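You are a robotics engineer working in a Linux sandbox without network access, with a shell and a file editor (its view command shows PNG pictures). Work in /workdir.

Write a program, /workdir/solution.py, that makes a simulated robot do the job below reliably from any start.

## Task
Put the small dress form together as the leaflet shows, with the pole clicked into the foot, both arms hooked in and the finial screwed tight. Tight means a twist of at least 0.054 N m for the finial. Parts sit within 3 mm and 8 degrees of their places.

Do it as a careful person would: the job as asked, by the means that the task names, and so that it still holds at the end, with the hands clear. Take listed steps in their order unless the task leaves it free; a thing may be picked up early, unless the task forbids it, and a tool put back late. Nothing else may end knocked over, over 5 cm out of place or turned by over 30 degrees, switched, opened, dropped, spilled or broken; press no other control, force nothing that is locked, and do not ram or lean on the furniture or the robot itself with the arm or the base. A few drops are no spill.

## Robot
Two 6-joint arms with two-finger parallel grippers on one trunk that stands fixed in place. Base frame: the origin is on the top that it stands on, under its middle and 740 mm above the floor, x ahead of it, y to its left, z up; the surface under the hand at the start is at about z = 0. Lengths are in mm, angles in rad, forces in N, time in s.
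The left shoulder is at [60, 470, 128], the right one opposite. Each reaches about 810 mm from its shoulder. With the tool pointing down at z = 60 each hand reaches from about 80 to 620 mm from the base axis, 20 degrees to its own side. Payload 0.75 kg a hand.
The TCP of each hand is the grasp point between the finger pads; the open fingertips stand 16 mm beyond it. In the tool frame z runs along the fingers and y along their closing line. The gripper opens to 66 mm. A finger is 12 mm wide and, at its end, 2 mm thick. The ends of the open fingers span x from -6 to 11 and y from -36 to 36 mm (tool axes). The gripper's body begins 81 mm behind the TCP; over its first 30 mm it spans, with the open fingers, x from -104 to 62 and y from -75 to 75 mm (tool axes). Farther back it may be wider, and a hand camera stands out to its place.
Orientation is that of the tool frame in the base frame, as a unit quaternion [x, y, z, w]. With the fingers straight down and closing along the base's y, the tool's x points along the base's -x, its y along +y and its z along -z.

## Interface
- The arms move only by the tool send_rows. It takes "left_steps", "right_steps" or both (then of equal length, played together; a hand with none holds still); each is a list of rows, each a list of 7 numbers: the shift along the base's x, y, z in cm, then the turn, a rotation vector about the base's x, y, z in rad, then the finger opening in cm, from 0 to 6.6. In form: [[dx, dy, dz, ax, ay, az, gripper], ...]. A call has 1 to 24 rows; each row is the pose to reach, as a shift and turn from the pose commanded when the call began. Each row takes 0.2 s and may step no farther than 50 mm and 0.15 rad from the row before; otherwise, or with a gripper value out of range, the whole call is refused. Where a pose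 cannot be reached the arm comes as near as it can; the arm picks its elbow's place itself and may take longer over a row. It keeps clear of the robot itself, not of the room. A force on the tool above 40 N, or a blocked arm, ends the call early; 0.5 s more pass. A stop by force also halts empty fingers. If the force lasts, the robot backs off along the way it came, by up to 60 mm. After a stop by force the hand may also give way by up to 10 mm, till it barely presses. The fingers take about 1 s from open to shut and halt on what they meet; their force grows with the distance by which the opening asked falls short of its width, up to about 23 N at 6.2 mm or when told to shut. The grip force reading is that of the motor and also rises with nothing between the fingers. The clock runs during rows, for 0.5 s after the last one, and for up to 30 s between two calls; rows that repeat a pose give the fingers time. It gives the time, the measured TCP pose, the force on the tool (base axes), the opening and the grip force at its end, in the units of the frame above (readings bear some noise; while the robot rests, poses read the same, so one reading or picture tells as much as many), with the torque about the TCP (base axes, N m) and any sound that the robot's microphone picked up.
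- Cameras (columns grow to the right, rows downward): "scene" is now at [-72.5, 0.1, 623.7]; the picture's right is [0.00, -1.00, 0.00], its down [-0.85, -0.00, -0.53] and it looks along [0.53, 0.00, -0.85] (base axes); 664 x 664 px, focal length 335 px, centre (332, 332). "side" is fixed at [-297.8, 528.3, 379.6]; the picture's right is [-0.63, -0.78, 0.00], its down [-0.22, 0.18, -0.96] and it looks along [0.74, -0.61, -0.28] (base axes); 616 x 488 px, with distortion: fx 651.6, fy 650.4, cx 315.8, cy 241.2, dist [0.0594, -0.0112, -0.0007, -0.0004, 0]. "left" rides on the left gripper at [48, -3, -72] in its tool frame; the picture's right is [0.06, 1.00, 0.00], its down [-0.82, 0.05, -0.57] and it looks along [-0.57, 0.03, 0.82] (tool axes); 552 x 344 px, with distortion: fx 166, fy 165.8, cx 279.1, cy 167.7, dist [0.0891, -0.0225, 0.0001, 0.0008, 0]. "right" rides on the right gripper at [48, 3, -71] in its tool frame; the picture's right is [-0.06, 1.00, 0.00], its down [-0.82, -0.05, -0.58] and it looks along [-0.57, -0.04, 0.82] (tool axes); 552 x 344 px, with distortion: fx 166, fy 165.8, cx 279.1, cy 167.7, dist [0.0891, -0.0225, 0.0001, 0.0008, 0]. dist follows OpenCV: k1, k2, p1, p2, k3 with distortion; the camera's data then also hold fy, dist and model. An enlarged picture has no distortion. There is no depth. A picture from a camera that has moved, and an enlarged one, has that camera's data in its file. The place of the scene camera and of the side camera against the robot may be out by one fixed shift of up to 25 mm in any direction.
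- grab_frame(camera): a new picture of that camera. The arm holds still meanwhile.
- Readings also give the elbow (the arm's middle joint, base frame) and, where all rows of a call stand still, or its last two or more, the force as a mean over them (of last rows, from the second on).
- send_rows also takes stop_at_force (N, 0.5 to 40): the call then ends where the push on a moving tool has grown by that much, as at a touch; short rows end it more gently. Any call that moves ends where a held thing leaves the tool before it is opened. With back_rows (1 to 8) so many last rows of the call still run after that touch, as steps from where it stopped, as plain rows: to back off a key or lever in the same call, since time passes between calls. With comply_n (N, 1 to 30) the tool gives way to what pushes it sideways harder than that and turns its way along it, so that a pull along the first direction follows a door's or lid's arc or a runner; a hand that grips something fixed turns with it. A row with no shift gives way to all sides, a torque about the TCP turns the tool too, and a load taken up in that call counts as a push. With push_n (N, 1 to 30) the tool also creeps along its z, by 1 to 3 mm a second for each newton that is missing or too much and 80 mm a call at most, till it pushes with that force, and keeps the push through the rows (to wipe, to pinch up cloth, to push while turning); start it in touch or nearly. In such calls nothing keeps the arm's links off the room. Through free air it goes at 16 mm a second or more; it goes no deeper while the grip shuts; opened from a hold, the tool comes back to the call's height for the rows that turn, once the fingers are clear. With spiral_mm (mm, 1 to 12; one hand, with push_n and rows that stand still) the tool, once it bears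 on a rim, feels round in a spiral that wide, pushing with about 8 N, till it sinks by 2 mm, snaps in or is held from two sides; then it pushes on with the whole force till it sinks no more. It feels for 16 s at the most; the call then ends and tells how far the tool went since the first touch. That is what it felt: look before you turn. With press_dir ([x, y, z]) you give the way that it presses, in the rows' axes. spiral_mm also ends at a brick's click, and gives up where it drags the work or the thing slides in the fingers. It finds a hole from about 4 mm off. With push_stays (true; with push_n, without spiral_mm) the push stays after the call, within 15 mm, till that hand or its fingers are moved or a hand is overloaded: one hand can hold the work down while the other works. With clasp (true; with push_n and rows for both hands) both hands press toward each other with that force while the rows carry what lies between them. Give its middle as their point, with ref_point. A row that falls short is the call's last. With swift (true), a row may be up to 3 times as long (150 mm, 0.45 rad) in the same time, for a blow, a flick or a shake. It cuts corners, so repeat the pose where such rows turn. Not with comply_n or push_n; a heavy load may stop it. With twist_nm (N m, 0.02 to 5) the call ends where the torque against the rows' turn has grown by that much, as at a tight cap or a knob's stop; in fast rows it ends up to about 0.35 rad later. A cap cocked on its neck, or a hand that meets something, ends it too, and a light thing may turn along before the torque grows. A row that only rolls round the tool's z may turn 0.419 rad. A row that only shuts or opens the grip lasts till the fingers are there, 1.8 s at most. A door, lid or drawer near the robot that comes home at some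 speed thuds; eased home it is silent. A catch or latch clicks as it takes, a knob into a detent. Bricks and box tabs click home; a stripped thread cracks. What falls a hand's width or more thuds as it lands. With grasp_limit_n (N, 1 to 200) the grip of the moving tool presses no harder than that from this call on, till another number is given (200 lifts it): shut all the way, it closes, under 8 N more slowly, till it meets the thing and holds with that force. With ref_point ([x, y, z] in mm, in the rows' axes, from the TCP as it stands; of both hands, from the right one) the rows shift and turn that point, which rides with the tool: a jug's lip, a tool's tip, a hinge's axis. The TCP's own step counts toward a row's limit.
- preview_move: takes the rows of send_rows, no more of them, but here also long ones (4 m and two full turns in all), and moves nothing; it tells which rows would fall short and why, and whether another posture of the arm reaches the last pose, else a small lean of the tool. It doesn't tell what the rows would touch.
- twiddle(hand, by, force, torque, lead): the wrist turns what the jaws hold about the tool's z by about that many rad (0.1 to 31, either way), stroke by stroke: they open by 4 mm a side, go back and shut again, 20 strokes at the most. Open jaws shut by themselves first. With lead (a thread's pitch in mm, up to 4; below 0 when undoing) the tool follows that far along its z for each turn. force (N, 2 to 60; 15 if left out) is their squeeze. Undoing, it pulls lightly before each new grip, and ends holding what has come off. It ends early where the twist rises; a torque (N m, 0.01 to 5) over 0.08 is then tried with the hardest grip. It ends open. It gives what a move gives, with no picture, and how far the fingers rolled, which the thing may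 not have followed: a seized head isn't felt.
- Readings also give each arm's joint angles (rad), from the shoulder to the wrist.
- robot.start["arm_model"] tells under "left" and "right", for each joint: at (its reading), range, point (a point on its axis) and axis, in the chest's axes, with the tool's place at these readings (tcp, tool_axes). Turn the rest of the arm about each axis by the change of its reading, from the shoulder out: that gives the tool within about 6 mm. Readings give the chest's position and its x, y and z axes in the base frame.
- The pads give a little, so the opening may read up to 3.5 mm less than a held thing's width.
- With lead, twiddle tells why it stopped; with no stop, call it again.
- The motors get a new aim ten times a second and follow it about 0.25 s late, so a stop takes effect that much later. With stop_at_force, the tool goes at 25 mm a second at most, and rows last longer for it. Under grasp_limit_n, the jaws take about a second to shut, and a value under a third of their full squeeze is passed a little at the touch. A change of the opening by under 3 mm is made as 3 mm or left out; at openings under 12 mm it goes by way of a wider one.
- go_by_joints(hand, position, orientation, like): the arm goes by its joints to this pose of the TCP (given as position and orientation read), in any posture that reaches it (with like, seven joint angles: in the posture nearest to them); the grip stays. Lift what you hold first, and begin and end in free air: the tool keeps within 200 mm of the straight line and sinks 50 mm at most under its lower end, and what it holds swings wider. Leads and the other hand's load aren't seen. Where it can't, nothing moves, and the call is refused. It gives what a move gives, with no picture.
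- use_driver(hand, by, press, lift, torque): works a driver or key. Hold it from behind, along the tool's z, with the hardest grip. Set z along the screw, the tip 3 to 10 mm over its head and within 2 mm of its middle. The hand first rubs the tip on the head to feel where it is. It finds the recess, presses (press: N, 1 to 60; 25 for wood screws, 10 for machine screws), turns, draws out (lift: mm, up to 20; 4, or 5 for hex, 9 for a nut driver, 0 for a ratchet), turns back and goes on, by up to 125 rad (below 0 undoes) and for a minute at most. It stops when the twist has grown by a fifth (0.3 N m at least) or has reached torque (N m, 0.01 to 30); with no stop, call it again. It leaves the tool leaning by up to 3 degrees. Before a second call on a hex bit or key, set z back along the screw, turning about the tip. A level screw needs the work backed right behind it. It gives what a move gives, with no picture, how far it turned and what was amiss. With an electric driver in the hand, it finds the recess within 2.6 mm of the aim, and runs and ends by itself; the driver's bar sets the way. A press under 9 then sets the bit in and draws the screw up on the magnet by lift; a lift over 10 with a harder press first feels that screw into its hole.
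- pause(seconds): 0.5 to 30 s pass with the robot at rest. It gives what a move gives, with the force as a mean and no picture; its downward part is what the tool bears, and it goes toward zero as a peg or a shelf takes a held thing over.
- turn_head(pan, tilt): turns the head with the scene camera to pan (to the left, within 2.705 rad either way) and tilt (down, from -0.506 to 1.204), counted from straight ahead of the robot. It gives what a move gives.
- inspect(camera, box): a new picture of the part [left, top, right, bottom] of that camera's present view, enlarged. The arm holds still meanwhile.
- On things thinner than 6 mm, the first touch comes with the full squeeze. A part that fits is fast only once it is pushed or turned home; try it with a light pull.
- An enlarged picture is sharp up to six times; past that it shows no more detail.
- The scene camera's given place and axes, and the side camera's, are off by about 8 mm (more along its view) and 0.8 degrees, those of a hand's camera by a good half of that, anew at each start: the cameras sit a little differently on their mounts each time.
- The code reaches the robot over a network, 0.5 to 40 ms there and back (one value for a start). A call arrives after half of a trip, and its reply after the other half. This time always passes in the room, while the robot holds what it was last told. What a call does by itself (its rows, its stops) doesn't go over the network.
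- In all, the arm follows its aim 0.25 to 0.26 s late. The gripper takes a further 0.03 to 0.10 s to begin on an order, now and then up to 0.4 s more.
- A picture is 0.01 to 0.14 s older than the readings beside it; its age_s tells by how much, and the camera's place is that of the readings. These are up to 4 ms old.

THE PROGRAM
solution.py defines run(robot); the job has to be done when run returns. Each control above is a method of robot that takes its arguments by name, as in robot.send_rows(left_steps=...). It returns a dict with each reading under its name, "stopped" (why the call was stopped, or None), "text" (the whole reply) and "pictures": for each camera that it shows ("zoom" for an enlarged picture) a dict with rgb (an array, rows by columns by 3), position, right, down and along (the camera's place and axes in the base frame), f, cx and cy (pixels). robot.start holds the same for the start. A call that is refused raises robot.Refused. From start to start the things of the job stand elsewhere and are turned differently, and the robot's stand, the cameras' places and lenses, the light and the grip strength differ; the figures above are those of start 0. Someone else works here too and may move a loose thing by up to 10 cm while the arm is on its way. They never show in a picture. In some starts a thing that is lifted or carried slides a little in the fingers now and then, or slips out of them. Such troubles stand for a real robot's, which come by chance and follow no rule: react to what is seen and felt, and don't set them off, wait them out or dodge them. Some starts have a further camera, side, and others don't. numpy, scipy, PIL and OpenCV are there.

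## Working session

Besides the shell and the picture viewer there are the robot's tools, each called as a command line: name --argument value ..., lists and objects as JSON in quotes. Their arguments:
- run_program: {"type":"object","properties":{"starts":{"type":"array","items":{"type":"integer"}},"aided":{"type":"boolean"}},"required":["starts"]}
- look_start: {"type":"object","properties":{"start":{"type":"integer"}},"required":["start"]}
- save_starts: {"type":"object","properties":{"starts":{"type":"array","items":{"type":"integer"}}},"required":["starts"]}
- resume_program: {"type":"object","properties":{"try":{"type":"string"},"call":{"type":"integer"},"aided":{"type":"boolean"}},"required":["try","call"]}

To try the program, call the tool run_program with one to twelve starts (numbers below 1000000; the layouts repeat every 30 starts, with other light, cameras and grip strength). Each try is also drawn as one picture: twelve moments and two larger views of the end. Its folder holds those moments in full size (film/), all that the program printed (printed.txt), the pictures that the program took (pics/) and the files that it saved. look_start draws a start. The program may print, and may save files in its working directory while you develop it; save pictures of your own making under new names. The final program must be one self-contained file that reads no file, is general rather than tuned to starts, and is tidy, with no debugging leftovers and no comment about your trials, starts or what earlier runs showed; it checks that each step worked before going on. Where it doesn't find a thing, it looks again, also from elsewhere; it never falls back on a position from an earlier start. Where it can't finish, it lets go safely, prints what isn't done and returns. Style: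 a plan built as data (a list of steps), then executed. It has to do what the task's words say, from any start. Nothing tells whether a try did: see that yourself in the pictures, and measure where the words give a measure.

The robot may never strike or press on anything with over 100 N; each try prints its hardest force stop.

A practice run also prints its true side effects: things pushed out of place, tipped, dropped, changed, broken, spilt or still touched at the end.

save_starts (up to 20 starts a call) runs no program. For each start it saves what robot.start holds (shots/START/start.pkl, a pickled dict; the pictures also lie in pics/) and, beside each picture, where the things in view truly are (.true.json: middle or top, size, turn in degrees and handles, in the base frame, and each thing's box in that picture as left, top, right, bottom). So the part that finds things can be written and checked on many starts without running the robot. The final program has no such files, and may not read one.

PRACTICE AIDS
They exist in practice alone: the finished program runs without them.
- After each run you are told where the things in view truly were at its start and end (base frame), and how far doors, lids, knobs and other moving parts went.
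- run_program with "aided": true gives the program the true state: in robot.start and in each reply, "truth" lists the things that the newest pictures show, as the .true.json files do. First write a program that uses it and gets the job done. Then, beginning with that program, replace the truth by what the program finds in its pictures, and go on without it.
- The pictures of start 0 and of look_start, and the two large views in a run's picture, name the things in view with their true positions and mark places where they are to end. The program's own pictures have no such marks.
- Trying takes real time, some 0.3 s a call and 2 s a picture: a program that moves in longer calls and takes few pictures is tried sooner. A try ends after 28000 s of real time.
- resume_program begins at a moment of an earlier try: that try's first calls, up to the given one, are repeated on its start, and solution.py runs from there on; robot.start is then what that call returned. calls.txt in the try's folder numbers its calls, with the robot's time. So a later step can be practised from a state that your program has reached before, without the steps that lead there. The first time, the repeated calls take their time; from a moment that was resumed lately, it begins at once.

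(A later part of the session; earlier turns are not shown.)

```bash
cd /workdir; cat src/m_build* src/n_run*; cat full.py; cat off.py; cat mk.sh; cat expd.py
```

```text
# ---------------------------------------------------------------- putting the form together

STACK = ("stem", "hip", "waist", "chest", "shoulder", "neck", "plate", "finial")
THREAD_START, THREAD_END, THREAD_PITCH = 7.5, 1.5, 1.0
TIGHT = 0.085
SIDE_PUSHES, TOP_PUSHES = (8, 11, 14, 17, 20), (10, 14, 18, 22, 26, 30)


class Joint:
    """How a part goes onto its base, straight down to one of some seats (poses in the frame of the base).

    Its nose meets the base when it is mouth mm over the seat; from narrows on it fits closely.
    For the first look it keeps off by standoff.
    """

    def __init__(self, base, seats, mouth, narrows=None, nose=(0, 0, 0), standoff=(0, 0, 12)):
        self.base, self.origin, self.mouth, self.narrows = base, base.place, mouth, narrows or mouth
        self.nose, self.standoff = np.array(nose), np.array(standoff)
        self.seats = [inv(base.place) @ seat for seat in seats]

    def places(self):
        return [self.base.place @ seat for seat in self.seats]

    def surroundings(self, *places):
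        """Points round the nose of a part in these poses."""
        return np.vstack([apply(place, self.nose) + box((-32, 32), (-32, 32), (-30, 45)).corners for place in places])


class Builder(Worker):
    """The steps of the leaflet."""

    def level(self, key):
        """The height at which a part of the stack stands."""
        below = sum(self.parts[k].height for k in STACK[:STACK.index(key)])
        return BOARD_TOP + SOCKET_TOP + below

    def joint(self, key):
        part, foot, pole, shoulder = (self.parts[k] for k in (key, "foot", "pole", "shoulder"))
        if key == "pole":
            seats = [foot.place @ pose((SOCKET_FLOOR + 0.6) * EZ) @ turn for turn in part.turns()]
            return Joint(foot, seats, SOCKET_TOP - SOCKET_FLOOR - 0.6, standoff=(0, 0, 40))
        if key in STACK:
            height = self.level(key) + THREAD_START * (key == "finial")
            seat = upright((*pole.centre()[:2], height), np.pi / 2 + wrap(yaw_of(foot.place), np.pi / 2))
            mouth = pole.place[2, 3] + POLE_LENGTH - height
            return Joint(pole, [seat @ turn for turn in part.turns()], mouth, (mouth - STUD_LENGTH) * (key != "finial"))
        seats = [shoulder.place @ turn @ pose((-ARM_HOLE, 0, shoulder.height)) for turn in shoulder.turns()]
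        hooked = [p.place for p in self.bench.placed() if p.fitted and p.name == part.name]
        seats = [seat for seat in seats if all(norm(gap(seat, place)[:3]) > 20 for place in hooked)]
        return Joint(shoulder, seats, PEG_LENGTH, nose=-PEG_LENGTH * EZ, standoff=(-12, 0, 10))

    def line_up(self, leg, joint, seat, height):
        """Brings the load to a height over its seat, unless it has slid in the fingers."""
        arm, free = leg.arm, height > joint.mouth
        for round_ in range(5):
            near = joint.surroundings(shifted(joint.base.place @ seat, height * EZ), arm.load.place)
            self.regard(arm, joint, near, free and not round_)
            if free and leg.slipped():
                return False
            place = shifted(joint.base.place @ seat, height * EZ)
            miss = apply(place, joint.nose) - apply(arm.load.place, joint.nose)
            if norm(miss * (1, 1, 0.2)) < 1.0 and norm(gap(place, arm.load.place)[3:]) < 1.2 * DEG:
                break
            wary = free and not round_ and norm(miss * (1, 1, 0.15)) > 3
            aim = place @ pose(0.3 * wary * joint.standoff) @ inv(arm.held)
            if norm(miss) > 15:
                self.rig.glide(arm, aim)
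            left = self.rig.settle(arm, aim, 0.6 + wary, 6, apply(arm.held, joint.nose), (1, 1, 0.15))
            log("line up", round_, miss, left)  # DEV
        return True

    def join(self, leg, joint):
        """Lowers the load to its seat; where it meets a rim, it is lifted and lined up again.

        Gives the seat, or nothing if the grip has to be planned anew.
        """
        arm, base, random = leg.arm, joint.base, np.random.default_rng(len(leg.arm.load.tried))
        seat, hover = inv(base.place) @ leg.stop.place, joint.mouth + 6
        above, seated = shifted(leg.stop.place, hover * EZ), leg.stop.place @ inv(arm.held)
        self.go(arm, arm.readings_for(above @ pose(joint.standoff) @ inv(arm.held)))
        tools = straight(arm.tool(), seated, 40, 1) + [backed(seated, STANDOFF)]
        if arm.opening > 2:
            self.watch(joint.surroundings(above, arm.load.place), [arm.load, base], tools)
        entered = max(joint.narrows - 4, joint.narrows / 2)
        for attempt in range(8):
            if not self.line_up(leg, joint, seat, hover):
                return None
            aside = np.r_[random.normal(0, 0.15 * attempt, 2), 0]
            height = self.sink(arm, shifted(base.place @ seat, aside), entered - 1, 3, 11, 0.3)
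            if height < entered:
                for _ in range(3):
                    if height > 3:
                        self.ease(arm)
                        height = self.sink(arm, base.place @ seat, 2, 12 if height < 30 else 20, 13)
                self.ease(arm)
                self.regard(arm, wide=False)
                height = gap(arm.load.place, base.place @ seat)[2]
                if height < min(7, entered):
                    return base.place @ seat
            hover = (joint.narrows if height < joint.mouth - 6 else joint.mouth) + 6
            self.ease(arm)
            self.rig.glide(arm, shifted(arm.tool(), (hover + 1 - height) * EZ), 4)
        arm.load.tried.append(leg.grip)
        raise Trouble(f"the {arm.load.name} does not go in")

    def sits(self, part, seat, arm=None):
        """Looks, with the head and perhaps a hand, whether a part sits at a seat, and if so notes it there."""
        points = apply(seat, part.skin)
        points = np.vstack([points - 10, points + 10])
        views, slack = self.views(arm, points) if arm else ([self.rig.scene_view(points)], 0.3)
        blockers = self.bench.blockers(part)
        fit = fit_shapes([(part.shape, seat, part.doubt([1, 1, 2], (1.5, 1.5, 3)))], views, blockers, slack=slack)[0]
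        miss = gap(fit.place, seat)
        log("sits", part.name, round(fit.share, 2), miss / spread(1, 1))  # DEV
        show(views, [(part, fit)], blockers)  # DEV
        if fit.share > 0.5 and norm(gap(fit.place @ pose(part.middle), seat @ pose(part.middle)) / spread(4.5, 10)) < 1:
            part.place = fit.place if part.name == "padded arm" else upright(seat[:3, 3], yaw_of(fit.place))
            part.fitted = True
        return part.fitted

    def bring(self, key):
        """Brings a part to its seat; gives the arm that holds it there, and the seat."""
        part = self.parts[key]
        self.review()
        self.look_for(self.parts["foot"])
        self.parts["foot"].fitted = True
        joint = self.joint(key)
        if part.place is None and not any(self.sits(part, place) for place in joint.places()[:2]):
            self.look_for(part)
        if part.fitted:
            return None, part.place
        for _ in range(3):
            leg = self.fetch(part, [Stop(place, joint.mouth + 12, "goal") for place in joint.places()])
            seat = self.join(leg, joint)
            if seat is not None:
                return leg.arm, seat
        raise Trouble(f"the {part.name} keeps sliding in the fingers")

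    def push(self, arm, forces):
        """Presses down harder and harder till the pole has clicked or the fingers lose their hold.

        Tells whether the pole was borne: it has clicked, or it stood the lightest push.
        """
        height, borne = arm.tool()[2, 3], False
        for force in forces:
            stopped = self.rig.press(arm, force, comply_n=2)
            if stopped or "snap" in self.rig.heard or arm.tool()[2, 3] < height - 7:
                break
            borne = True
        self.rig.anchor(arm)
        return borne or "snap" in self.rig.heard

    def fit(self, key):
        """Puts a part on the form and lets it go."""
        arm, seat = self.bring(key)
        if arm:
            if key == "pole" and not self.push(arm, SIDE_PUSHES):
                raise Trouble("the pole does not stand in the socket")
            self.let_go(arm)
            if not self.sits(self.parts[key], seat, arm):
                self.parts[key].place = None
                raise Trouble(f"the {self.parts[key].name} does not sit right")

    def hook(self, key):
        """Hooks in a padded arm: the one beyond the foot first, since it can reach one side only."""
        loose = [k for k, part in self.parts.items() if part.name == "padded arm" and not part.fitted]
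        rank = {k: (self.holder(self.parts[k]) is not None, self.parts[k].place is not None and
                    self.parts[k].centre()[0] > 0) for k in loose}
        self.fit(max(loose, key=rank.get))

    def bear_on(self, pole):
        """Takes the standing pole by its stud and bears on its shoulder."""
        planner = Planner(self.bench, pole, [], STUD_HOLD)
        options = planner.ranked([(Stop(pole.place, 0, "goal"),)])
        if not options:
            raise Trouble("the top of the pole is out of reach")
        leg = planner.leg(options[0])
        self.reach_for(leg.arm, pole, leg.grip, leg.width)
        if self.rig.jaws(leg.arm, 0, grasp_limit_n=200) > 2:
            self.push(leg.arm, TOP_PUSHES)
        self.let_go(leg.arm)

    def click(self, key):
        """Where the pole has not clicked under a hold on its sides, pushes it home from above."""
        pole = self.parts[key]
        if "snap" not in self.rig.heard:
            pole.place, pole.fitted = None, False
            self.review()
            self.look_for(pole)
            if pole.fitted:
                self.bear_on(pole)
            else:
                self.fit(key)
        if "snap" not in self.rig.heard:
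            raise Trouble("the pole did not click")

    def stroke(self, arm, tools, squeeze, stops=1):
        """Turns the hand through some poses and back; gives the mean torque that it read at its stops on the way."""
        rig, joints, readings = self.rig, arm.readings_for(tools), []
        rig.settle(arm, tools[0], 1.0, 4)
        if squeeze and not 22 < rig.jaws(arm, 0, grasp_limit_n=squeeze) < 30:
            raise Trouble("the fingers did not get the finial")
        for piece in np.array_split(joints[1:], stops):
            stopped = rig.drive(arm, piece, learn=False)
            readings.append(arm.twist)
            if stopped:
                break
        rig.jaws(arm, opening_for(27))
        rig.drive(arm, joints[travel(joints, arm.joints).argmin()::-1])
        return np.mean(readings)

    def tighten(self, key):
        """Screws the finial down in strokes about its axis, with a light grip that slips when it is home.

        The twist is what the torque reads more in a firm stroke than in one with open fingers.
        """
        self.review()
        finial = self.parts[key]
        arm = min(self.arms, key=lambda arm: norm(apply(arm.base(), arm.shoulder) - finial.centre()))
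        outward = finial.centre() - apply(arm.base(), arm.shoulder)
        azimuths = np.arctan2(outward[1], outward[0]) + np.linspace(45, -45, 19) * DEG
        grips = np.array([aimed(13 * EZ, azimuth, 30 * DEG) @ pose((-3.5, 0, -9)) for azimuth in azimuths])
        finial.place = pose(finial.place[:3, 3])
        self.reach_for(arm, finial, grips[0], 27)
        squeezes = [13, 13, 13, 16, 19, 23]
        for _ in range(8):
            ends = []
            for run in (grips, grips[::-1]):
                self.rig.drive(arm, arm.readings_for(pose(finial.place[:3, 3]) @ run))
                ends.append(self.spot(arm, finial, run is grips)[:3, 3])
            tools = np.array([pose(centre) for centre in np.linspace(ends[1], ends[0], len(grips))]) @ grips
            left = finial.place[2, 3] - self.level(key) - THREAD_END
            log("finial left", left)  # DEV
            strokes = int(np.clip(4 * left / THREAD_PITCH + 3, 3, 9))
            for _ in range(strokes):
                self.stroke(arm, tools, 7)
            finial.place = shifted(finial.place, -min(left, strokes * THREAD_PITCH / 4) * EZ)
            if left < 2:
                twist = np.mean([self.stroke(arm, tools[:9], squeezes[0], 8) - self.stroke(arm, tools[:9], 0, 8)
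                                 for _ in range(2)])
                log("twist", squeezes[0], twist)  # DEV
                squeezes = squeezes[1:] or squeezes
                if twist > TIGHT:
                    return self.let_go(arm)
        raise Trouble("the finial does not get tight")

    def inspect(self):
        """With the hands clear, looks whether all parts are still on the form."""
        self.review()
        strays = self.bench.strays(self.bench.form())
        if strays:
            raise Trouble("not seen in place: " + ", ".join(part.name for part in strays))

    def stand_down(self):
        """Lays down what the hands hold and takes them out of the way."""
        for arm in self.arms:
            if arm.load:
                self.set_aside(arm)
        self.park(*self.arms)
# ---------------------------------------------------------------- the plan

ATTEMPTS = 6
PLAN = [
    ("find the board", Builder.clear_view),
    ("find the parts", Builder.find_parts),
    ("measure the left arm", Builder.calibrate, "left"),
    ("measure the right arm", Builder.calibrate, "right"),
    ("set the pole into the foot", Builder.fit, "pole"),
    ("click the pole home", Builder.click, "pole"),
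    ("slide on the stem", Builder.fit, "stem"),
    ("slide on the hip block", Builder.fit, "hip"),
    ("slide on the waist block", Builder.fit, "waist"),
    ("slide on the chest block", Builder.fit, "chest"),
    ("slide on the shoulder block", Builder.fit, "shoulder"),
    ("hook in the first arm", Builder.hook, "first arm"),
    ("hook in the second arm", Builder.hook, "second arm"),
    ("slide on the neck block", Builder.fit, "neck"),
    ("slide on the neck plate", Builder.fit, "plate"),
    ("set the finial on the pole", Builder.fit, "finial"),
    ("screw the finial tight", Builder.tighten, "finial"),
    ("check the form", Builder.inspect),
]


def succeeds(builder, title, action, *arguments):
    try:
        action(builder, *arguments)
    except (Trouble, builder.rig.robot.Refused) as trouble:
        print(f"{title}: {trouble}")
        return False
    return True


def carry_out(builder, step):
    for _ in range(ATTEMPTS):
        if succeeds(builder, *step):
            return True
        trouble_hook(builder, step)  # DEV
        succeeds(builder, "get clear", Builder.recover)
    return False


def run(robot):
    builder = Builder(robot)
    for number, step in enumerate(PLAN):
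        if not carry_out(builder, step):
            succeeds(builder, "let go", Builder.stand_down)
            print("Not done:", "; ".join(title for title, *_ in PLAN[number:]))
            return
    print("The dress form is together.")
exec(open('/workdir/lib.py').read()); exec(open('/workdir/devc.py').read()); DUMP.append(1)
import traceback
quiet()
FROM=None; UPTO=99
def brief(robot,foot):
    return [(t['name'][:8],(np.array(t['centre'])-foot).astype(int).tolist(),t['tilt'],int(t['yaw'])) for t in robot.truth.values()]
def trouble_hook(w,step):
    log('TROUBLE in',step[0],'call',w.rig.robot.n); log(brief(w.rig.robot,w.foot0)); save_state(w,'t%d'%w.rig.robot.n)
def run(robot):
    first=0
    if FROM: robot,w=resume(robot,FROM[0]); first=FROM[1]; w.foot0=w.__dict__.get('foot0',np.zeros(3))
    else:
        robot=Recorder(robot); w=Builder(robot); w.foot0=foot_of(robot) if 'truth' in robot.start else np.zeros(3)
    for n,step in list(enumerate(PLAN))[first:UPTO]:
        log('=====',n,step[0],'call',robot.n,'cpu',round(time.process_time()-T0),'real',round(time.time()-T1))
        try: ok=carry_out(w,step)
        except Exception: log(traceback.format_exc()); loud(traceback.format_exc()[-600:]); return
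        if n==1 and 'truth' in robot.start: log('CHECK',check(w.bench,robot.start['truth'],w.foot0))
        if not ok: log('GAVE UP',step[0]); loud('GAVE UP',step[0]); succeeds(w,'let go',Builder.stand_down); return
        if n>=3: save_state(w,'p%d'%(n+1))
    log('DONE',robot.n,round(time.time()-T1)); loud('DONE')
# offline helpers: state(f) gives a Builder with a dummy robot
exec(open('/workdir/lib.py').read()); exec(open('/workdir/devc.py').read())
class Dummy:
    class Refused(Exception): pass
def state(f):
    w=load_state(Dummy(),f)
    return w
def home(w):
    for a in w.arms: a.joints=w.homes[a]
#!/bin/bash
# mk.sh NAME driver.py : snapshot src to snap/NAME and make solution.py from a dev driver
mkdir -p snap; rm -rf snap/$1; cp -r src snap/$1; (echo "SRC='/workdir/snap/$1'"; cat ${2:-full.py}) > solution.py
exec(open('/workdir/lib.py').read()); exec(open('/workdir/devc.py').read())
import traceback
quiet()
def run(robot):
    robot=Recorder(robot); w=Builder(robot); w.foot0=foot_of(robot); rig=w.rig
    rnd=np.random.default_rng(int(os.getcwd().split('start')[-1])+1000); no=int(os.getcwd().split('start')[-1])
    for step in PLAN[:4]: carry_out(w,step)
    order=['pole','stem','hip','waist','chest','shoulder','first arm','second arm','neck','plate','finial']
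    real=[0,1,1,2,0,1,3,1,0,2,1,4][no%12]; dropped=[]
    base_fixed=list(w.bench.fixed)
    for i,key in enumerate(order):
      try:
        part=w.parts[key]
        if i<real:
            carry_out(w,(key,Builder.fit,key)); continue
        w.park(*w.arms); w.parts['foot'].fitted=True; w.bench.follow_form()
        if w.bench.strays([part]): log('moved',key); continue
        before=rig.picture('scene')
        fp=w.parts['foot'].place
        if key=='pole': goals=[Stop(fp@pose(16*EZ)@t,41,'goal') for t in part.turns()]; up=75
        elif 'arm' in key: goals=[Stop(upright((0,s*31,210),-s*np.pi/2),28,'goal') for s in ((-1,) if part.centre()[0]>0 else (1,))]; up=32
        else: z=w.level(key); goals=[Stop(upright((*fp[:2,3],z),np.pi/2)@t,265-z,'goal') for t in part.turns()]; up=271-z
        if 'arm' in key and rnd.random()<.5:
            leg=Planner(w.bench,part,goals).legs()[0]; w.take(part,leg); goal=leg.stop.place
        else:
            leg=w.fetch(part,goals); goal=shifted(leg.stop.place,up*EZ)
        a=leg.arm; P=paced(w.space(a).route(a.joints,a.readings_for(goal@inv(a.held)),18),.045)
        k=int(min(len(P)-1,rnd.uniform(.1,1.15)*len(P)))
        if k>24: rig.drive(a,P[:k-8]); first=k-8
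        else: first=0
        aims=[a.chain(j+a.droop(j))[0] for j in P[first:k+6]][-24:]; m=len(aims)-len(P[k:k+6])
        rows=[[*(gap(x,a.aim)/(10,10,10,1,1,1)).tolist(),0. if n<m else min(6.6,(a.opening+6)/10)] for n,x in enumerate(aims)]
        rows+= [rows[-1]]*min(4,24-len(rows))
        at=(a.world(P[k])[0]@a.held)
        try: rig.note(robot.send_rows(**{a.side+'_steps':rows})); a.aim=aims[-1]
        except robot.Refused as e: log('refused',e)
        a.grip=min(66,a.opening+14); rig.anchor(a); rig.jaws(a,66); a.load=None; part.place=None
        rig.note(robot.pause(seconds=3)); w.park(*w.arms)
        after=rig.picture('scene'); T=[t for t in robot.last['truth'] if part.name in t['name']]
        known=[p.centre() for p in w.bench.placed() if p.name==part.name]+[d for n,d in dropped if n==part.name]
        T=[t for t in T if all(norm(t['centre']-w.foot0-c)>12 for c in known)]
        log('DROP',key,'%d/%d'%(k,len(P)),'from',apply(at,part.middle),'tilt',round(lean_of(at)/DEG),'->',[((t['centre']-w.foot0).tolist(),t['tilt'],t['foot_top_z']) for t in T])
        wide=[rig.scene_view(np.array([(x,y,0) for x in xs for y in ys])) for xs in ((MAP_X[0],-110),(-130,MAP_X[1])) for ys in ((MAP_Y[0],10),(-10,MAP_Y[1]))]
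        rec=dict(key=key,before=before,after=after,truth=robot.last['truth'],wide=[pack(v) for v in wide],close=[],hand=[],t=T[:1])
        save_state(w,'d%d'%i)
        if T:
            c=T[0]['centre']-w.foot0; r=max(T[0]['size'])/2; dropped.append((part.name,c))
            rec['close']=[pack(rig.scene_view(c+box(*[(-q,q)]*2,(-20,20)).corners)) for q in (r+22,r+60)]
            part.place=pose(c,ON_SIDE[:3,:3] if r>50 else None)@pose(-part.middle)
            near=c+box((-r,r),(-r,r),(-20,20)).corners
            z=T[0]['foot_top_z']; w.bench.fixed.append(box((c[0]-r,c[0]+r),(c[1]-r,c[1]+r),(0,z[1])))
            blk=w.bench.fixed.pop(); ob=w.watch(near,[part])
            if ob: rec['hand']=[pack(rig.hand_view(ob,c+box(*[(-q,q)]*2,(-20,20)).corners)) for q in (r+20,)]; rec['ob']=(ob.side,ob.joints)
            w.park(*w.arms); part.place=None
            if r>50: blk=box((c[0]-r*.6,c[0]+r*.6),(c[1]-r*.6,c[1]+r*.6),(0,z[1]))
            w.bench.fixed.append(blk)
        rec['nfixed']=len(base_fixed); pickle.dump(rec,open('d%d.pkl'%i,'wb'))
      except (Trouble,robot.Refused) as e:
        log('skip',key,e); succeeds(w,'clear',Builder.recover)
        for a in w.arms:
            if a.load: succeeds(w,'aside',Builder.stand_down)
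      except Exception: log(traceback.format_exc()); loud(traceback.format_exc()[-500:])
def trouble_hook(w,step): pass
```

```bash
cd /workdir; cat devc.py lib.py rec.py ed.py mont.py; nproc; free -g
```

```text
# dev helpers on top of lib (exec after lib)
from rec import *
def truth_place(t,foot):
    return np.array(t['centre'])-foot
def foot_of(robot): return np.array([t for t in robot.start['truth'] if 'foot' in t['name']][0]['centre'])*(1,1,0)
def park(rig):
    for arm in rig.arms:
        u=arm.joints.copy(); u[1]-=.25
        rig.follow(arm,[arm.joints,u,arm.readings_for(aimed((230,arm.sign*400,330),0,0))]); rig.anchor(arm); arm.park=arm.joints
    rig.note(rig.robot.turn_head(pan=0.0,tilt=1.0)); rig.place_robot()
def check(bench,truth,foot):
    out=[]
    for k,p in bench.parts.items():
        T=[t for t in truth if p.name in t['name']]
        if p.place is None: out.append(k+' MISSING'); continue
        if not T: out.append(k+' ?'); continue
        t=min(T,key=lambda t:norm(t['centre']-foot-p.centre())); e=p.centre()-(t['centre']-foot)
        dy=wrap(yaw_of(p.place)-t['yaw']*DEG,2*np.pi/p.fold)/DEG if k!='finial' and 'arm' not in k else 0
        dt=lean_of(p.place)/DEG-t['tilt']
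        if norm(e)>1.6 or abs(dy)>2 or abs(dt)>3: out.append('%s %s yaw %.0f tilt %.0f/%d'%(k,e.round(1),dy,lean_of(p.place)/DEG,t['tilt']))
    return out
def pack(v): return dict(rgb=v.rgb.astype(np.uint8),f=v.f,cx=v.centre[0]+.5,cy=v.centre[1]+.5),v.camera
def save_state(w,name):
    """everything the worker knows, to go on from with resume_program"""
    r=w.rig.robot; w.rig.robot=None
    st=dict(arms=[{k:v for k,v in a.__dict__.items() if k!='load'} for a in w.arms],loads=[next((k for k,p in w.parts.items() if p is a.load),None) for a in w.arms],
      foot0=getattr(w,'foot0',None),places={k:(p.place,p.fitted) for k,p in w.parts.items()},cam=w.rig.scene_camera,fixed=[h.corners for h in w.bench.fixed],plain=w.rig.plain,
      homes=[w.homes[a] for a in w.arms],start={k:v for k,v in r.start.items()},call=r.n,heard=w.rig.heard)
    w.rig.robot=r; pickle.dump(st,open(name+'.state','wb')); log('STATE',name,'call',r.n)
def load_state(robot,f,cls=None):
    st=pickle.load(open('/workdir/runs/'+f+'.state','rb')); robot.start=st['start']; robot.n=st.get('call',0); w=(cls or Builder)(robot)
    for a,d,l,h in zip(w.arms,st['arms'],st['loads'],st['homes']): a.__dict__.update(d); a.load=w.parts.get(l); w.homes[a]=h
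    for k,p in w.parts.items(): p.place,p.fitted=st['places'][k]
    w.rig.scene_camera=st['cam']; w.bench.fixed=[Hull(c) for c in st['fixed']]; w.foot0=st.get('foot0',np.array((380,-40,0))); w.rig.plain=st['plain']; w.rig.heard=st.get('heard','snap')
    return w

def tr(robot,foot,*names): return [(t['name'][:8],(np.array(t['centre'])-foot).tolist(),t['tilt'],t['yaw']) for t in robot.last.get('truth',[]) if any(n in t['name'] for n in names)]
def resume(robot,f):
    now=robot.start; robot=Recorder(robot); w=load_state(robot,f); w.rig.note(now); return robot,w
def load_fits(d):
    f=open('/workdir/runs/'+d+'/fits.pkl','rb'); out={}
    while True:
        try: n,vs,fs,bl=pickle.load(f)
        except EOFError: return out
        out[n]=(vs,fs,bl)
def unpack(rec):
    vs,fs,bl=rec; return [View(dict(rgb=cv2.imdecode(b,1),f=f,cx=c[0]+.5,cy=c[1]+.5),cam) for b,f,c,cam in vs],fs,[Hull(c) for c in bl]

import builtins
loud=builtins.print
def quiet():
    """send all printing to log.txt"""
    global print
    f=open('log.txt','w')
    def print(*a,**k): k.pop('flush',None); k.pop('file',None); builtins.print(*a,**k,file=f,flush=True)
import glob,pickle,sys,time; sys.path.insert(0,"/workdir")
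for _f in sorted(glob.glob(globals().get('SRC','/workdir/src')+'/*.py')): exec(compile(open(_f).read(),_f,'exec'))
from PIL import Image
from mont import mont
np.set_printoptions(precision=2,suppress=True,linewidth=200)
def campose(p):
    R=np.array([p['right'],p['down'],p['along']]).T; u,_,vt=np.linalg.svd(R); return pose(p['position'],u@vt)
def pinhole(p): return p
def dots(view,pts,col=(0,255,0),im=None,S=2):
    if im is None: im=cv2.resize(view.rgb.astype(np.uint8),None,fx=S,fy=S,interpolation=cv2.INTER_CUBIC)
    pts=np.asarray(pts)
    if len(pts)==0: return im
    uv=view.project(pts)[view.depth(pts)>5] if pts.shape[1]==3 else pts
    for u in uv[view.inside(uv)]: cv2.circle(im,tuple(np.round(((u+.5)*S-.5)*16).astype(int).tolist()),16,col,-1,cv2.LINE_AA,4)
    return im
def overlay(view,shape,place,blockers=(),im=None,S=2,col=(0,255,0)):
    return dots(view,seen_pieces(shape,place,view,blockers)[1],col,im,S)
def crop(view,im,pts,S=2,pad=25,size=400):
    uv=(view.project(pts)+.5)*S; lo=uv.min(0)-pad;hi=uv.max(0)+pad;c=(lo+hi)/2;h=(hi-lo).max()/2
    return Image.fromarray(im).crop(tuple(int(x) for x in(*(c-h),*(c+h)))).resize((size,size),Image.LANCZOS)
DEV=[]
T0=time.process_time(); T1=time.time()
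def log(*a): print(*[np.round(x,1).tolist() if isinstance(x,np.ndarray) else round(float(x),2) if isinstance(x,float) else x for x in a],flush=True)
NSHOW=[0]; DUMP=[]
def show(views,fits,blockers):
    ims=[]
    for k,v in enumerate(views):
        im=None
        for (p,f),col in zip(fits,((0,255,0),(255,0,255),(0,255,255))): im=overlay(v,p.shape,shifted(f.place,f.shifts[k]),blockers,im,1,col)
        ims.append(Image.fromarray(im))
    if DUMP: pickle.dump((NSHOW[0]+1,[(cv2.imencode('.png',v.rgb.astype(np.uint8))[1],v.f,v.centre,v.camera) for v in views],[(p.name,f.place,f.shifts,f.share) for p,f in fits],[h.corners for h in blockers]),open('fits.pkl','ab'))
    NSHOW[0]+=1; mont(ims,'fit%03d.jpg'%NSHOW[0],len(ims),1)
    print('[f%d]'%NSHOW[0],end='')
import pickle,glob,numpy as np,copy,os
from PIL import Image
def strip(r):
    r=dict(r); r['pictures']={k:{a:b for a,b in p.items() if a!='rgb'} for k,p in r.get('pictures',{}).items()}; return r
class Recorder:
    def __init__(s,robot):
        s._r=robot; s.start=robot.start; s.Refused=robot.Refused; s.n=0; s.f=open('rec.pkl','wb'); s.last=robot.start; s.truth={}
        pickle.dump(('start',{},strip(robot.start)),s.f)
    def __getattr__(s,name):
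        def call(**k):
            s.n+=1
            try: r=getattr(s._r,name)(**k)
            except s.Refused as e: pickle.dump((name,k,{'refused':str(e)}),s.f); s.f.flush(); raise
            pickle.dump((name,k,strip(r)),s.f); s.f.flush(); s.last=r
            for t in r.get('truth',[]):
                if 'leaflet' not in t['name']: s.truth[t['name'],sum(u['name']==t['name'] and u['centre']<t['centre'] for u in r['truth'])]=t
            return r
        return call
def load(d):
    f=open(d+'/rec.pkl','rb'); L=[]
    while True:
        try: L.append(pickle.load(f))
        except Exception: return L
class End(BaseException): pass
class Replay:
    class Refused(Exception): pass
    def __init__(s,d,stop=10**9):
        s.d=d; s.L=load(d); s.n=0; s.stop=stop; s.files={}
        for f in sorted(glob.glob(d+'/pics/*.png'),key=lambda f:int(os.path.basename(f).split('_')[0])): s.files.setdefault(os.path.basename(f).split('_')[1][:-4],[]).append(f)
        s.start=s.fill(s.L[0][2]); s.last=s.start
    def fill(s,r):
        r=copy.deepcopy(r)
        for k,p in r['pictures'].items(): s.file=s.files[k].pop(0); p['rgb']=np.array(Image.open(s.file).convert('RGB'))
        return r
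    def __getattr__(s,name):
        def call(**k):
            s.n+=1
            if s.n>=min(len(s.L),s.stop): raise End()
            n,kk,r=s.L[s.n]
            if n!=name: print('replay diverged at',s.n,n,name); raise End()
            if 'refused' in r: raise s.Refused(r['refused'])
            s.last=s.fill(r); return s.last
        return call
def sub(f,a,b):
    p='/workdir/src/'+f; s=open(p).read(); assert s.count(a)==1,(f,s.count(a),a); open(p,'w').write(s.replace(a,b))
def cut(f,a,b,new):
    """replace from marker a up to (not including) marker b (None: end of file)"""
    p='/workdir/src/'+f; s=open(p).read(); assert s.count(a)==1,(f,s.count(a),a); i=s.index(a); j=len(s) if b is None else s.index(b,i+1); open(p,'w').write(s[:i]+new+s[j:])
import sys
from PIL import Image
def mont(files,out,cols=2,scale=1.0):
    ims=[Image.open(f).convert('RGB') if isinstance(f,str) else f for f in files]
    ims=[m.resize((int(m.width*scale),int(m.height*scale)),Image.LANCZOS) for m in ims]
    w=max(m.width for m in ims);h=max(m.height for m in ims)
    rows=(len(ims)+cols-1)//cols
    W=Image.new('RGB',(w*cols,h*rows))
    for i,m in enumerate(ims): W.paste(m,(w*(i%cols),h*(i//cols)))
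    W.save(out)
if __name__=='__main__':
    mont(sys.argv[4:],sys.argv[1],int(sys.argv[2]),float(sys.argv[3]))
2
               total        used        free      shared  buff/cache   available
Mem:               3           0           3           0           0           3
Swap:              0           0           0
```

```bash
cd /workdir; for s in 60 61 62 63 64 65 66 67 68 69 70 71; do echo "== $s"; grep -E "^(DROP|skip|moved|refused)" runs/033_start$s/log.txt | cut -c1-170; done
```

```text
== 60
DROP stem 10/56 from [-114.8, -148.7, 255.4] tilt 0 -> [([-116.0, -147.0, 24.0], 0, [9.0, 39.0])]
DROP hip 45/46 from [0.6, -0.1, 290.0] tilt 0 -> [([-3.0, 5.0, 73.0], 0, [54.0, 92.0])]
skip waist no grip brings the waist block to its place
DROP chest 28/51 from [-3.3, -184.1, 288.0] tilt 0 -> [([10.0, -214.0, 35.0], 75, [-1.0, 70.0])]
DROP shoulder 17/50 from [-82.3, 96.5, 284.5] tilt 0 -> [([-88.0, 98.0, 23.0], 0, [9.0, 36.0])]
DROP first arm 12/30 from [-77.4, -8.8, 174.6] tilt 76 -> [([-103.0, -50.0, 17.0], 88, [6.0, 29.0])]
DROP neck 27/28 from [0.2, -0.2, 282.0] tilt 0 -> [([-14.0, -7.0, 103.0], 0, [92.0, 114.0])]
DROP plate 55/56 from [0.1, -0.2, 275.5] tilt 0 -> [([23.0, 112.0, 14.0], 0, [9.0, 18.0])]
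DROP finial 10/26 from [39.5, 156.5, 247.6] tilt 1 -> [([43.0, 154.0, 22.0], 0, [9.0, 34.0])]
== 61
DROP stem 58/79 from [-24.1, -34.0, 286.0] tilt 0 -> [([-72.0, -92.0, 24.0], 103, [5.0, 43.0])]
DROP hip 18/28 from [-140.1, 23.1, 292.5] tilt 28 -> [([-132.0, 26.0, 38.0], 87, [3.0, 72.0])]
DROP waist 18/44 from [58.8, -170.9, 314.5] tilt 0 -> [([65.0, -181.0, 23.0], 0, [9.0, 36.0])]
DROP chest 8/23 from [-20.3, -143.2, 153.2] tilt 20 -> [([-29.0, -156.0, 26.0], 0, [9.0, 43.0])]
DROP shoulder 16/57 from [19.3, 287.2, 314.5] tilt 0 -> [([19.0, 299.0, 23.0], 0, [9.0, 36.0])]
DROP neck 5/30 from [-182.8, 99.0, 120.3] tilt 7 -> [([-197.0, 98.0, 11.0], 0, [0.0, 22.0])]
DROP plate 7/47 from [8.9, 136.3, 161.5] tilt 1 -> [([9.0, 138.0, 14.0], 0, [9.0, 18.0])]
DROP finial 43/49 from [3.2, 5.4, 313.5] tilt 0 -> [([-64.0, -63.0, 23.0], 90, [7.0, 38.0])]
== 62
DROP stem 46/59 from [-23.0, -26.3, 315.9] tilt 0 -> [([1.0, -36.0, 39.0], 0, [24.0, 54.0])]
DROP hip 16/57 from [-61.4, 248.3, 320.0] tilt 1 -> [([-64.0, 253.0, 28.0], 0, [9.0, 47.0])]
DROP chest 37/42 from [1.8, -16.9, 318.0] tilt 0 -> [([127.0, -144.0, 35.0], 75, [-1.0, 70.0])]
DROP shoulder 19/42 from [41.5, 252.4, 314.5] tilt 0 -> [([47.0, 261.0, 23.0], 0, [9.0, 36.0])]
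DROP first arm 4/30 from [-99.8, -26.7, 122.6] tilt 85 -> [([-92.0, -26.0, 17.0], 88, [6.0, 29.0])]
DROP second arm 3/19 from [-168.6, 40.2, 286.6] tilt 6 -> [([-88.0, 49.0, 21.0], 92, [9.0, 33.0])]
DROP neck 28/32 from [-10.1, 1.0, 312.0] tilt 0 -> [([-30.0, -1.0, 35.0], 0, [24.0, 46.0])]
DROP plate 23/53 from [-65.0, 77.1, 305.4] tilt 1 -> [([-105.0, 123.0, 14.0], 0, [9.0, 18.0])]
DROP finial 16/39 from [82.0, -265.3, 313.5] tilt 1 -> [([85.0, -278.0, 22.0], 0, [9.0, 34.0])]
== 63
DROP hip 58/59 from [0.5, -0.5, 290.0] tilt 0 -> [([-48.0, -5.0, 44.0], 179, [24.0, 63.0])]
DROP waist 39/42 from [0.8, -0.4, 310.2] tilt 0 -> [([42.0, -75.0, 33.0], 101, [0.0, 66.0])]
DROP chest 17/42 from [-90.4, -254.1, 318.0] tilt 0 -> [([-82.0, -240.0, 26.0], 0, [9.0, 43.0])]
DROP shoulder 39/40 from [0.6, -0.5, 284.5] tilt 0 -> [([29.0, 97.0, 33.0], 176, [16.0, 49.0])]
skip second arm no grip brings the padded arm to its place
DROP neck 29/30 from [0.5, -0.4, 282.0] tilt 0 -> [([-43.0, 143.0, 20.0], 180, [9.0, 31.0])]
skip plate no grip brings the neck plate to its place
moved finial
== 64
DROP pole 13/36 from [57.0, 73.2, 244.0] tilt 1 -> [([-9.0, 163.0, 36.0], 79, [9.0, 62.0])]
DROP stem 13/25 from [-66.7, -102.5, 281.3] tilt 0 -> [([-37.0, -101.0, 24.0], 103, [2.0, 46.0])]
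skip hip no grip brings the hip block to its place
DROP waist 7/32 from [35.8, -117.9, 181.6] tilt 0 -> [([36.0, -118.0, 23.0], 0, [9.0, 36.0])]
DROP shoulder 8/37 from [40.7, 298.0, 213.8] tilt 1 -> [([41.0, 300.0, 23.0], 0, [9.0, 36.0])]
DROP first arm 19/51 from [-85.2, 5.6, 165.6] tilt 67 -> [([-104.0, -38.0, 17.0], 88, [6.0, 29.0])]
DROP second arm 14/29 from [-84.3, 48.2, 194.9] tilt 79 -> [([-3.0, 112.0, 26.0], 88, [2.0, 49.0])]
DROP neck 7/29 from [-261.8, 93.4, 182.4] tilt 1 -> [([-260.0, 95.0, 11.0], 0, [0.0, 22.0])]
DROP plate 30/36 from [47.3, -46.9, 275.5] tilt 0 -> [([77.0, -78.0, 14.0], 180, [9.0, 18.0])]
skip finial no grip brings the finial to its place
== 65
DROP stem 28/29 from [1.0, -0.3, 286.0] tilt 0 -> [([0.0, 0.0, 69.0], 0, [54.0, 84.0])]
DROP hip 19/61 from [-95.2, 225.8, 320.0] tilt 0 -> [([-101.0, 225.0, 28.0], 0, [9.0, 47.0])]
DROP waist 46/47 from [0.9, -0.3, 284.5] tilt 0 -> [([31.0, 184.0, 23.0], 0, [9.0, 36.0])]
DROP chest 36/44 from [3.6, -23.1, 318.0] tilt 0 -> [([8.0, -112.0, 26.0], 0, [9.0, 43.0])]
DROP shoulder 24/40 from [31.3, 76.0, 287.0] tilt 22 -> [([22.0, 306.0, 23.0], 0, [9.0, 36.0])]
DROP first arm 18/33 from [-151.4, 81.3, 249.9] tilt 64 -> [([-138.0, 94.0, 17.0], 88, [6.0, 29.0])]
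DROP second arm 4/13 from [-91.3, -26.5, 251.0] tilt 4 -> [([-130.0, -5.0, 17.0], 88, [6.0, 29.0])]
skip plate no grip brings the neck plate to its place
DROP finial 19/55 from [-35.4, -259.9, 313.3] tilt 1 -> [([-37.0, -271.0, 22.0], 0, [9.0, 34.0])]
== 66
DROP waist 14/27 from [25.4, -157.3, 284.5] tilt 0 -> [([24.0, -170.0, 23.0], 0, [9.0, 36.0])]
DROP chest 43/55 from [-14.5, -37.1, 318.0] tilt 0 -> [([-65.0, -72.0, 38.0], 151, [7.0, 69.0])]
DROP first arm 42/45 from [-209.9, 34.1, 313.9] tilt 149 -> [([-271.0, -16.0, 8.0], 88, [-3.0, 20.0])]
DROP second arm 11/20 from [-67.1, -18.9, 278.0] tilt 7 -> [([-123.0, 2.0, 17.0], 88, [6.0, 29.0])]
skip neck no grip brings the neck block to its place
DROP plate 20/22 from [-8.5, 6.6, 275.5] tilt 0 -> [([-93.0, 96.0, 14.0], 0, [9.0, 18.0])]
DROP finial 12/22 from [102.5, -102.3, 255.0] tilt 1 -> [([103.0, -100.0, 22.0], 0, [9.0, 34.0])]
== 67
DROP stem 59/60 from [1.0, -0.3, 286.0] tilt 0 -> [([-184.0, 139.0, 15.0], 103, [-5.0, 35.0])]
DROP hip 52/53 from [0.7, -0.3, 290.0] tilt 0 -> [([-169.0, 387.0, 29.0], 87, [-6.0, 63.0])]
skip hip the left arm was stopped on its way: left hand out of reach, approached as far as the arm can
DROP chest 29/42 from [-7.5, -73.5, 318.0] tilt 0 -> [([-13.0, -93.0, 32.0], 11, [6.0, 57.0])]
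DROP shoulder 32/50 from [-3.8, 55.9, 314.5] tilt 0 -> [([-99.0, 218.0, 23.0], 180, [9.0, 36.0])]
refused row 1 steps farther than a row can; nothing moved
DROP first arm 23/29 from [-3.4, 72.4, 130.5] tilt 26 -> [([-97.0, -1.0, 17.0], 88, [6.0, 29.0])]
DROP neck 16/46 from [-152.2, 158.7, 284.5] tilt 2 -> [([-156.0, 164.0, 20.0], 0, [9.0, 31.0])]
DROP finial 42/43 from [0.6, -0.3, 283.5] tilt 0 -> [([-67.0, -44.0, 24.0], 69, [4.0, 44.0])]
== 68
skip waist the foot is not to be seen
skip chest the foot is not to be seen
skip shoulder the foot is not to be seen
skip first arm the foot is not to be seen
skip second arm the foot is not to be seen
skip neck the foot is not to be seen
skip plate the foot is not to be seen
skip finial the foot is not to be seen
== 69
DROP hip 32/33 from [0.7, -0.3, 290.0] tilt 0 -> [([0.0, 0.0, 103.0], 0, [84.0, 122.0])]
DROP chest 9/34 from [37.8, -104.7, 210.4] tilt 17 -> [([39.0, -101.0, 26.0], 0, [9.0, 43.0])]
DROP shoulder 13/36 from [-0.4, 238.9, 293.0] tilt 1 -> [([2.0, 240.0, 23.0], 0, [9.0, 36.0])]
DROP first arm 44/62 from [-23.1, 19.3, 333.3] tilt 23 -> [([-63.0, -175.0, 17.0], 88, [6.0, 29.0])]
DROP second arm 1/18 from [-201.3, -61.6, 255.3] tilt 25 -> [([-188.0, -153.0, 13.0], 81, [-8.0, 35.0])]
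DROP neck 28/62 from [-74.4, 76.8, 312.0] tilt 0 -> [([-92.0, 48.0, 22.0], 99, [3.0, 42.0])]
DROP plate 14/37 from [110.6, 238.7, 298.7] tilt 0 -> [([112.0, 240.0, 14.0], 0, [9.0, 18.0])]
DROP finial 21/44 from [-8.5, -226.6, 283.4] tilt 1 -> [([-10.0, -234.0, 22.0], 0, [9.0, 34.0])]
== 70
DROP hip 17/53 from [-63.7, 146.3, 320.0] tilt 1 -> [([-70.0, 150.0, 28.0], 0, [9.0, 47.0])]
DROP waist 43/44 from [0.7, -0.5, 284.5] tilt 0 -> [([-76.0, -92.0, 32.0], 17, [5.0, 59.0])]
DROP shoulder 27/36 from [24.3, 66.1, 314.5] tilt 0 -> [([24.0, 80.0, 30.0], 13, [6.0, 55.0])]
DROP first arm 26/47 from [-1.5, 43.8, 279.6] tilt 33 -> [([-52.0, 22.0, 26.0], 88, [6.0, 47.0])]
DROP neck 40/42 from [0.5, -0.5, 295.4] tilt 0 -> [([-133.0, 189.0, 23.0], 99, [0.0, 45.0])]
DROP plate 59/60 from [0.4, -0.4, 275.5] tilt 0 -> [([-20.0, 88.0, 23.0], 90, [6.0, 39.0])]
moved finial
== 71
DROP chest 12/35 from [-23.0, -213.7, 218.7] tilt 0 -> [([-26.0, -240.0, 26.0], 0, [9.0, 43.0])]
DROP shoulder 44/45 from [0.8, -0.4, 284.5] tilt 0 -> [([-21.0, 216.0, 23.0], 0, [9.0, 36.0])]
DROP first arm 27/28 from [-0.0, 43.5, 162.3] tilt 0 -> [([-10.0, 108.0, 35.0], 96, [7.0, 63.0])]
DROP second arm 43/45 from [-102.6, -14.3, 263.9] tilt 7 -> [([-169.0, -29.0, 19.0], 100, [0.0, 38.0])]
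DROP neck 6/28 from [-139.1, 100.9, 164.6] tilt 1 -> [([-141.0, 101.0, 20.0], 0, [9.0, 31.0])]
skip plate no grip brings the neck plate to its place
DROP finial 20/42 from [-33.2, 78.8, 313.5] tilt 1 -> [([-84.0, 29.0, 22.0], 123, [2.0, 42.0])]
```

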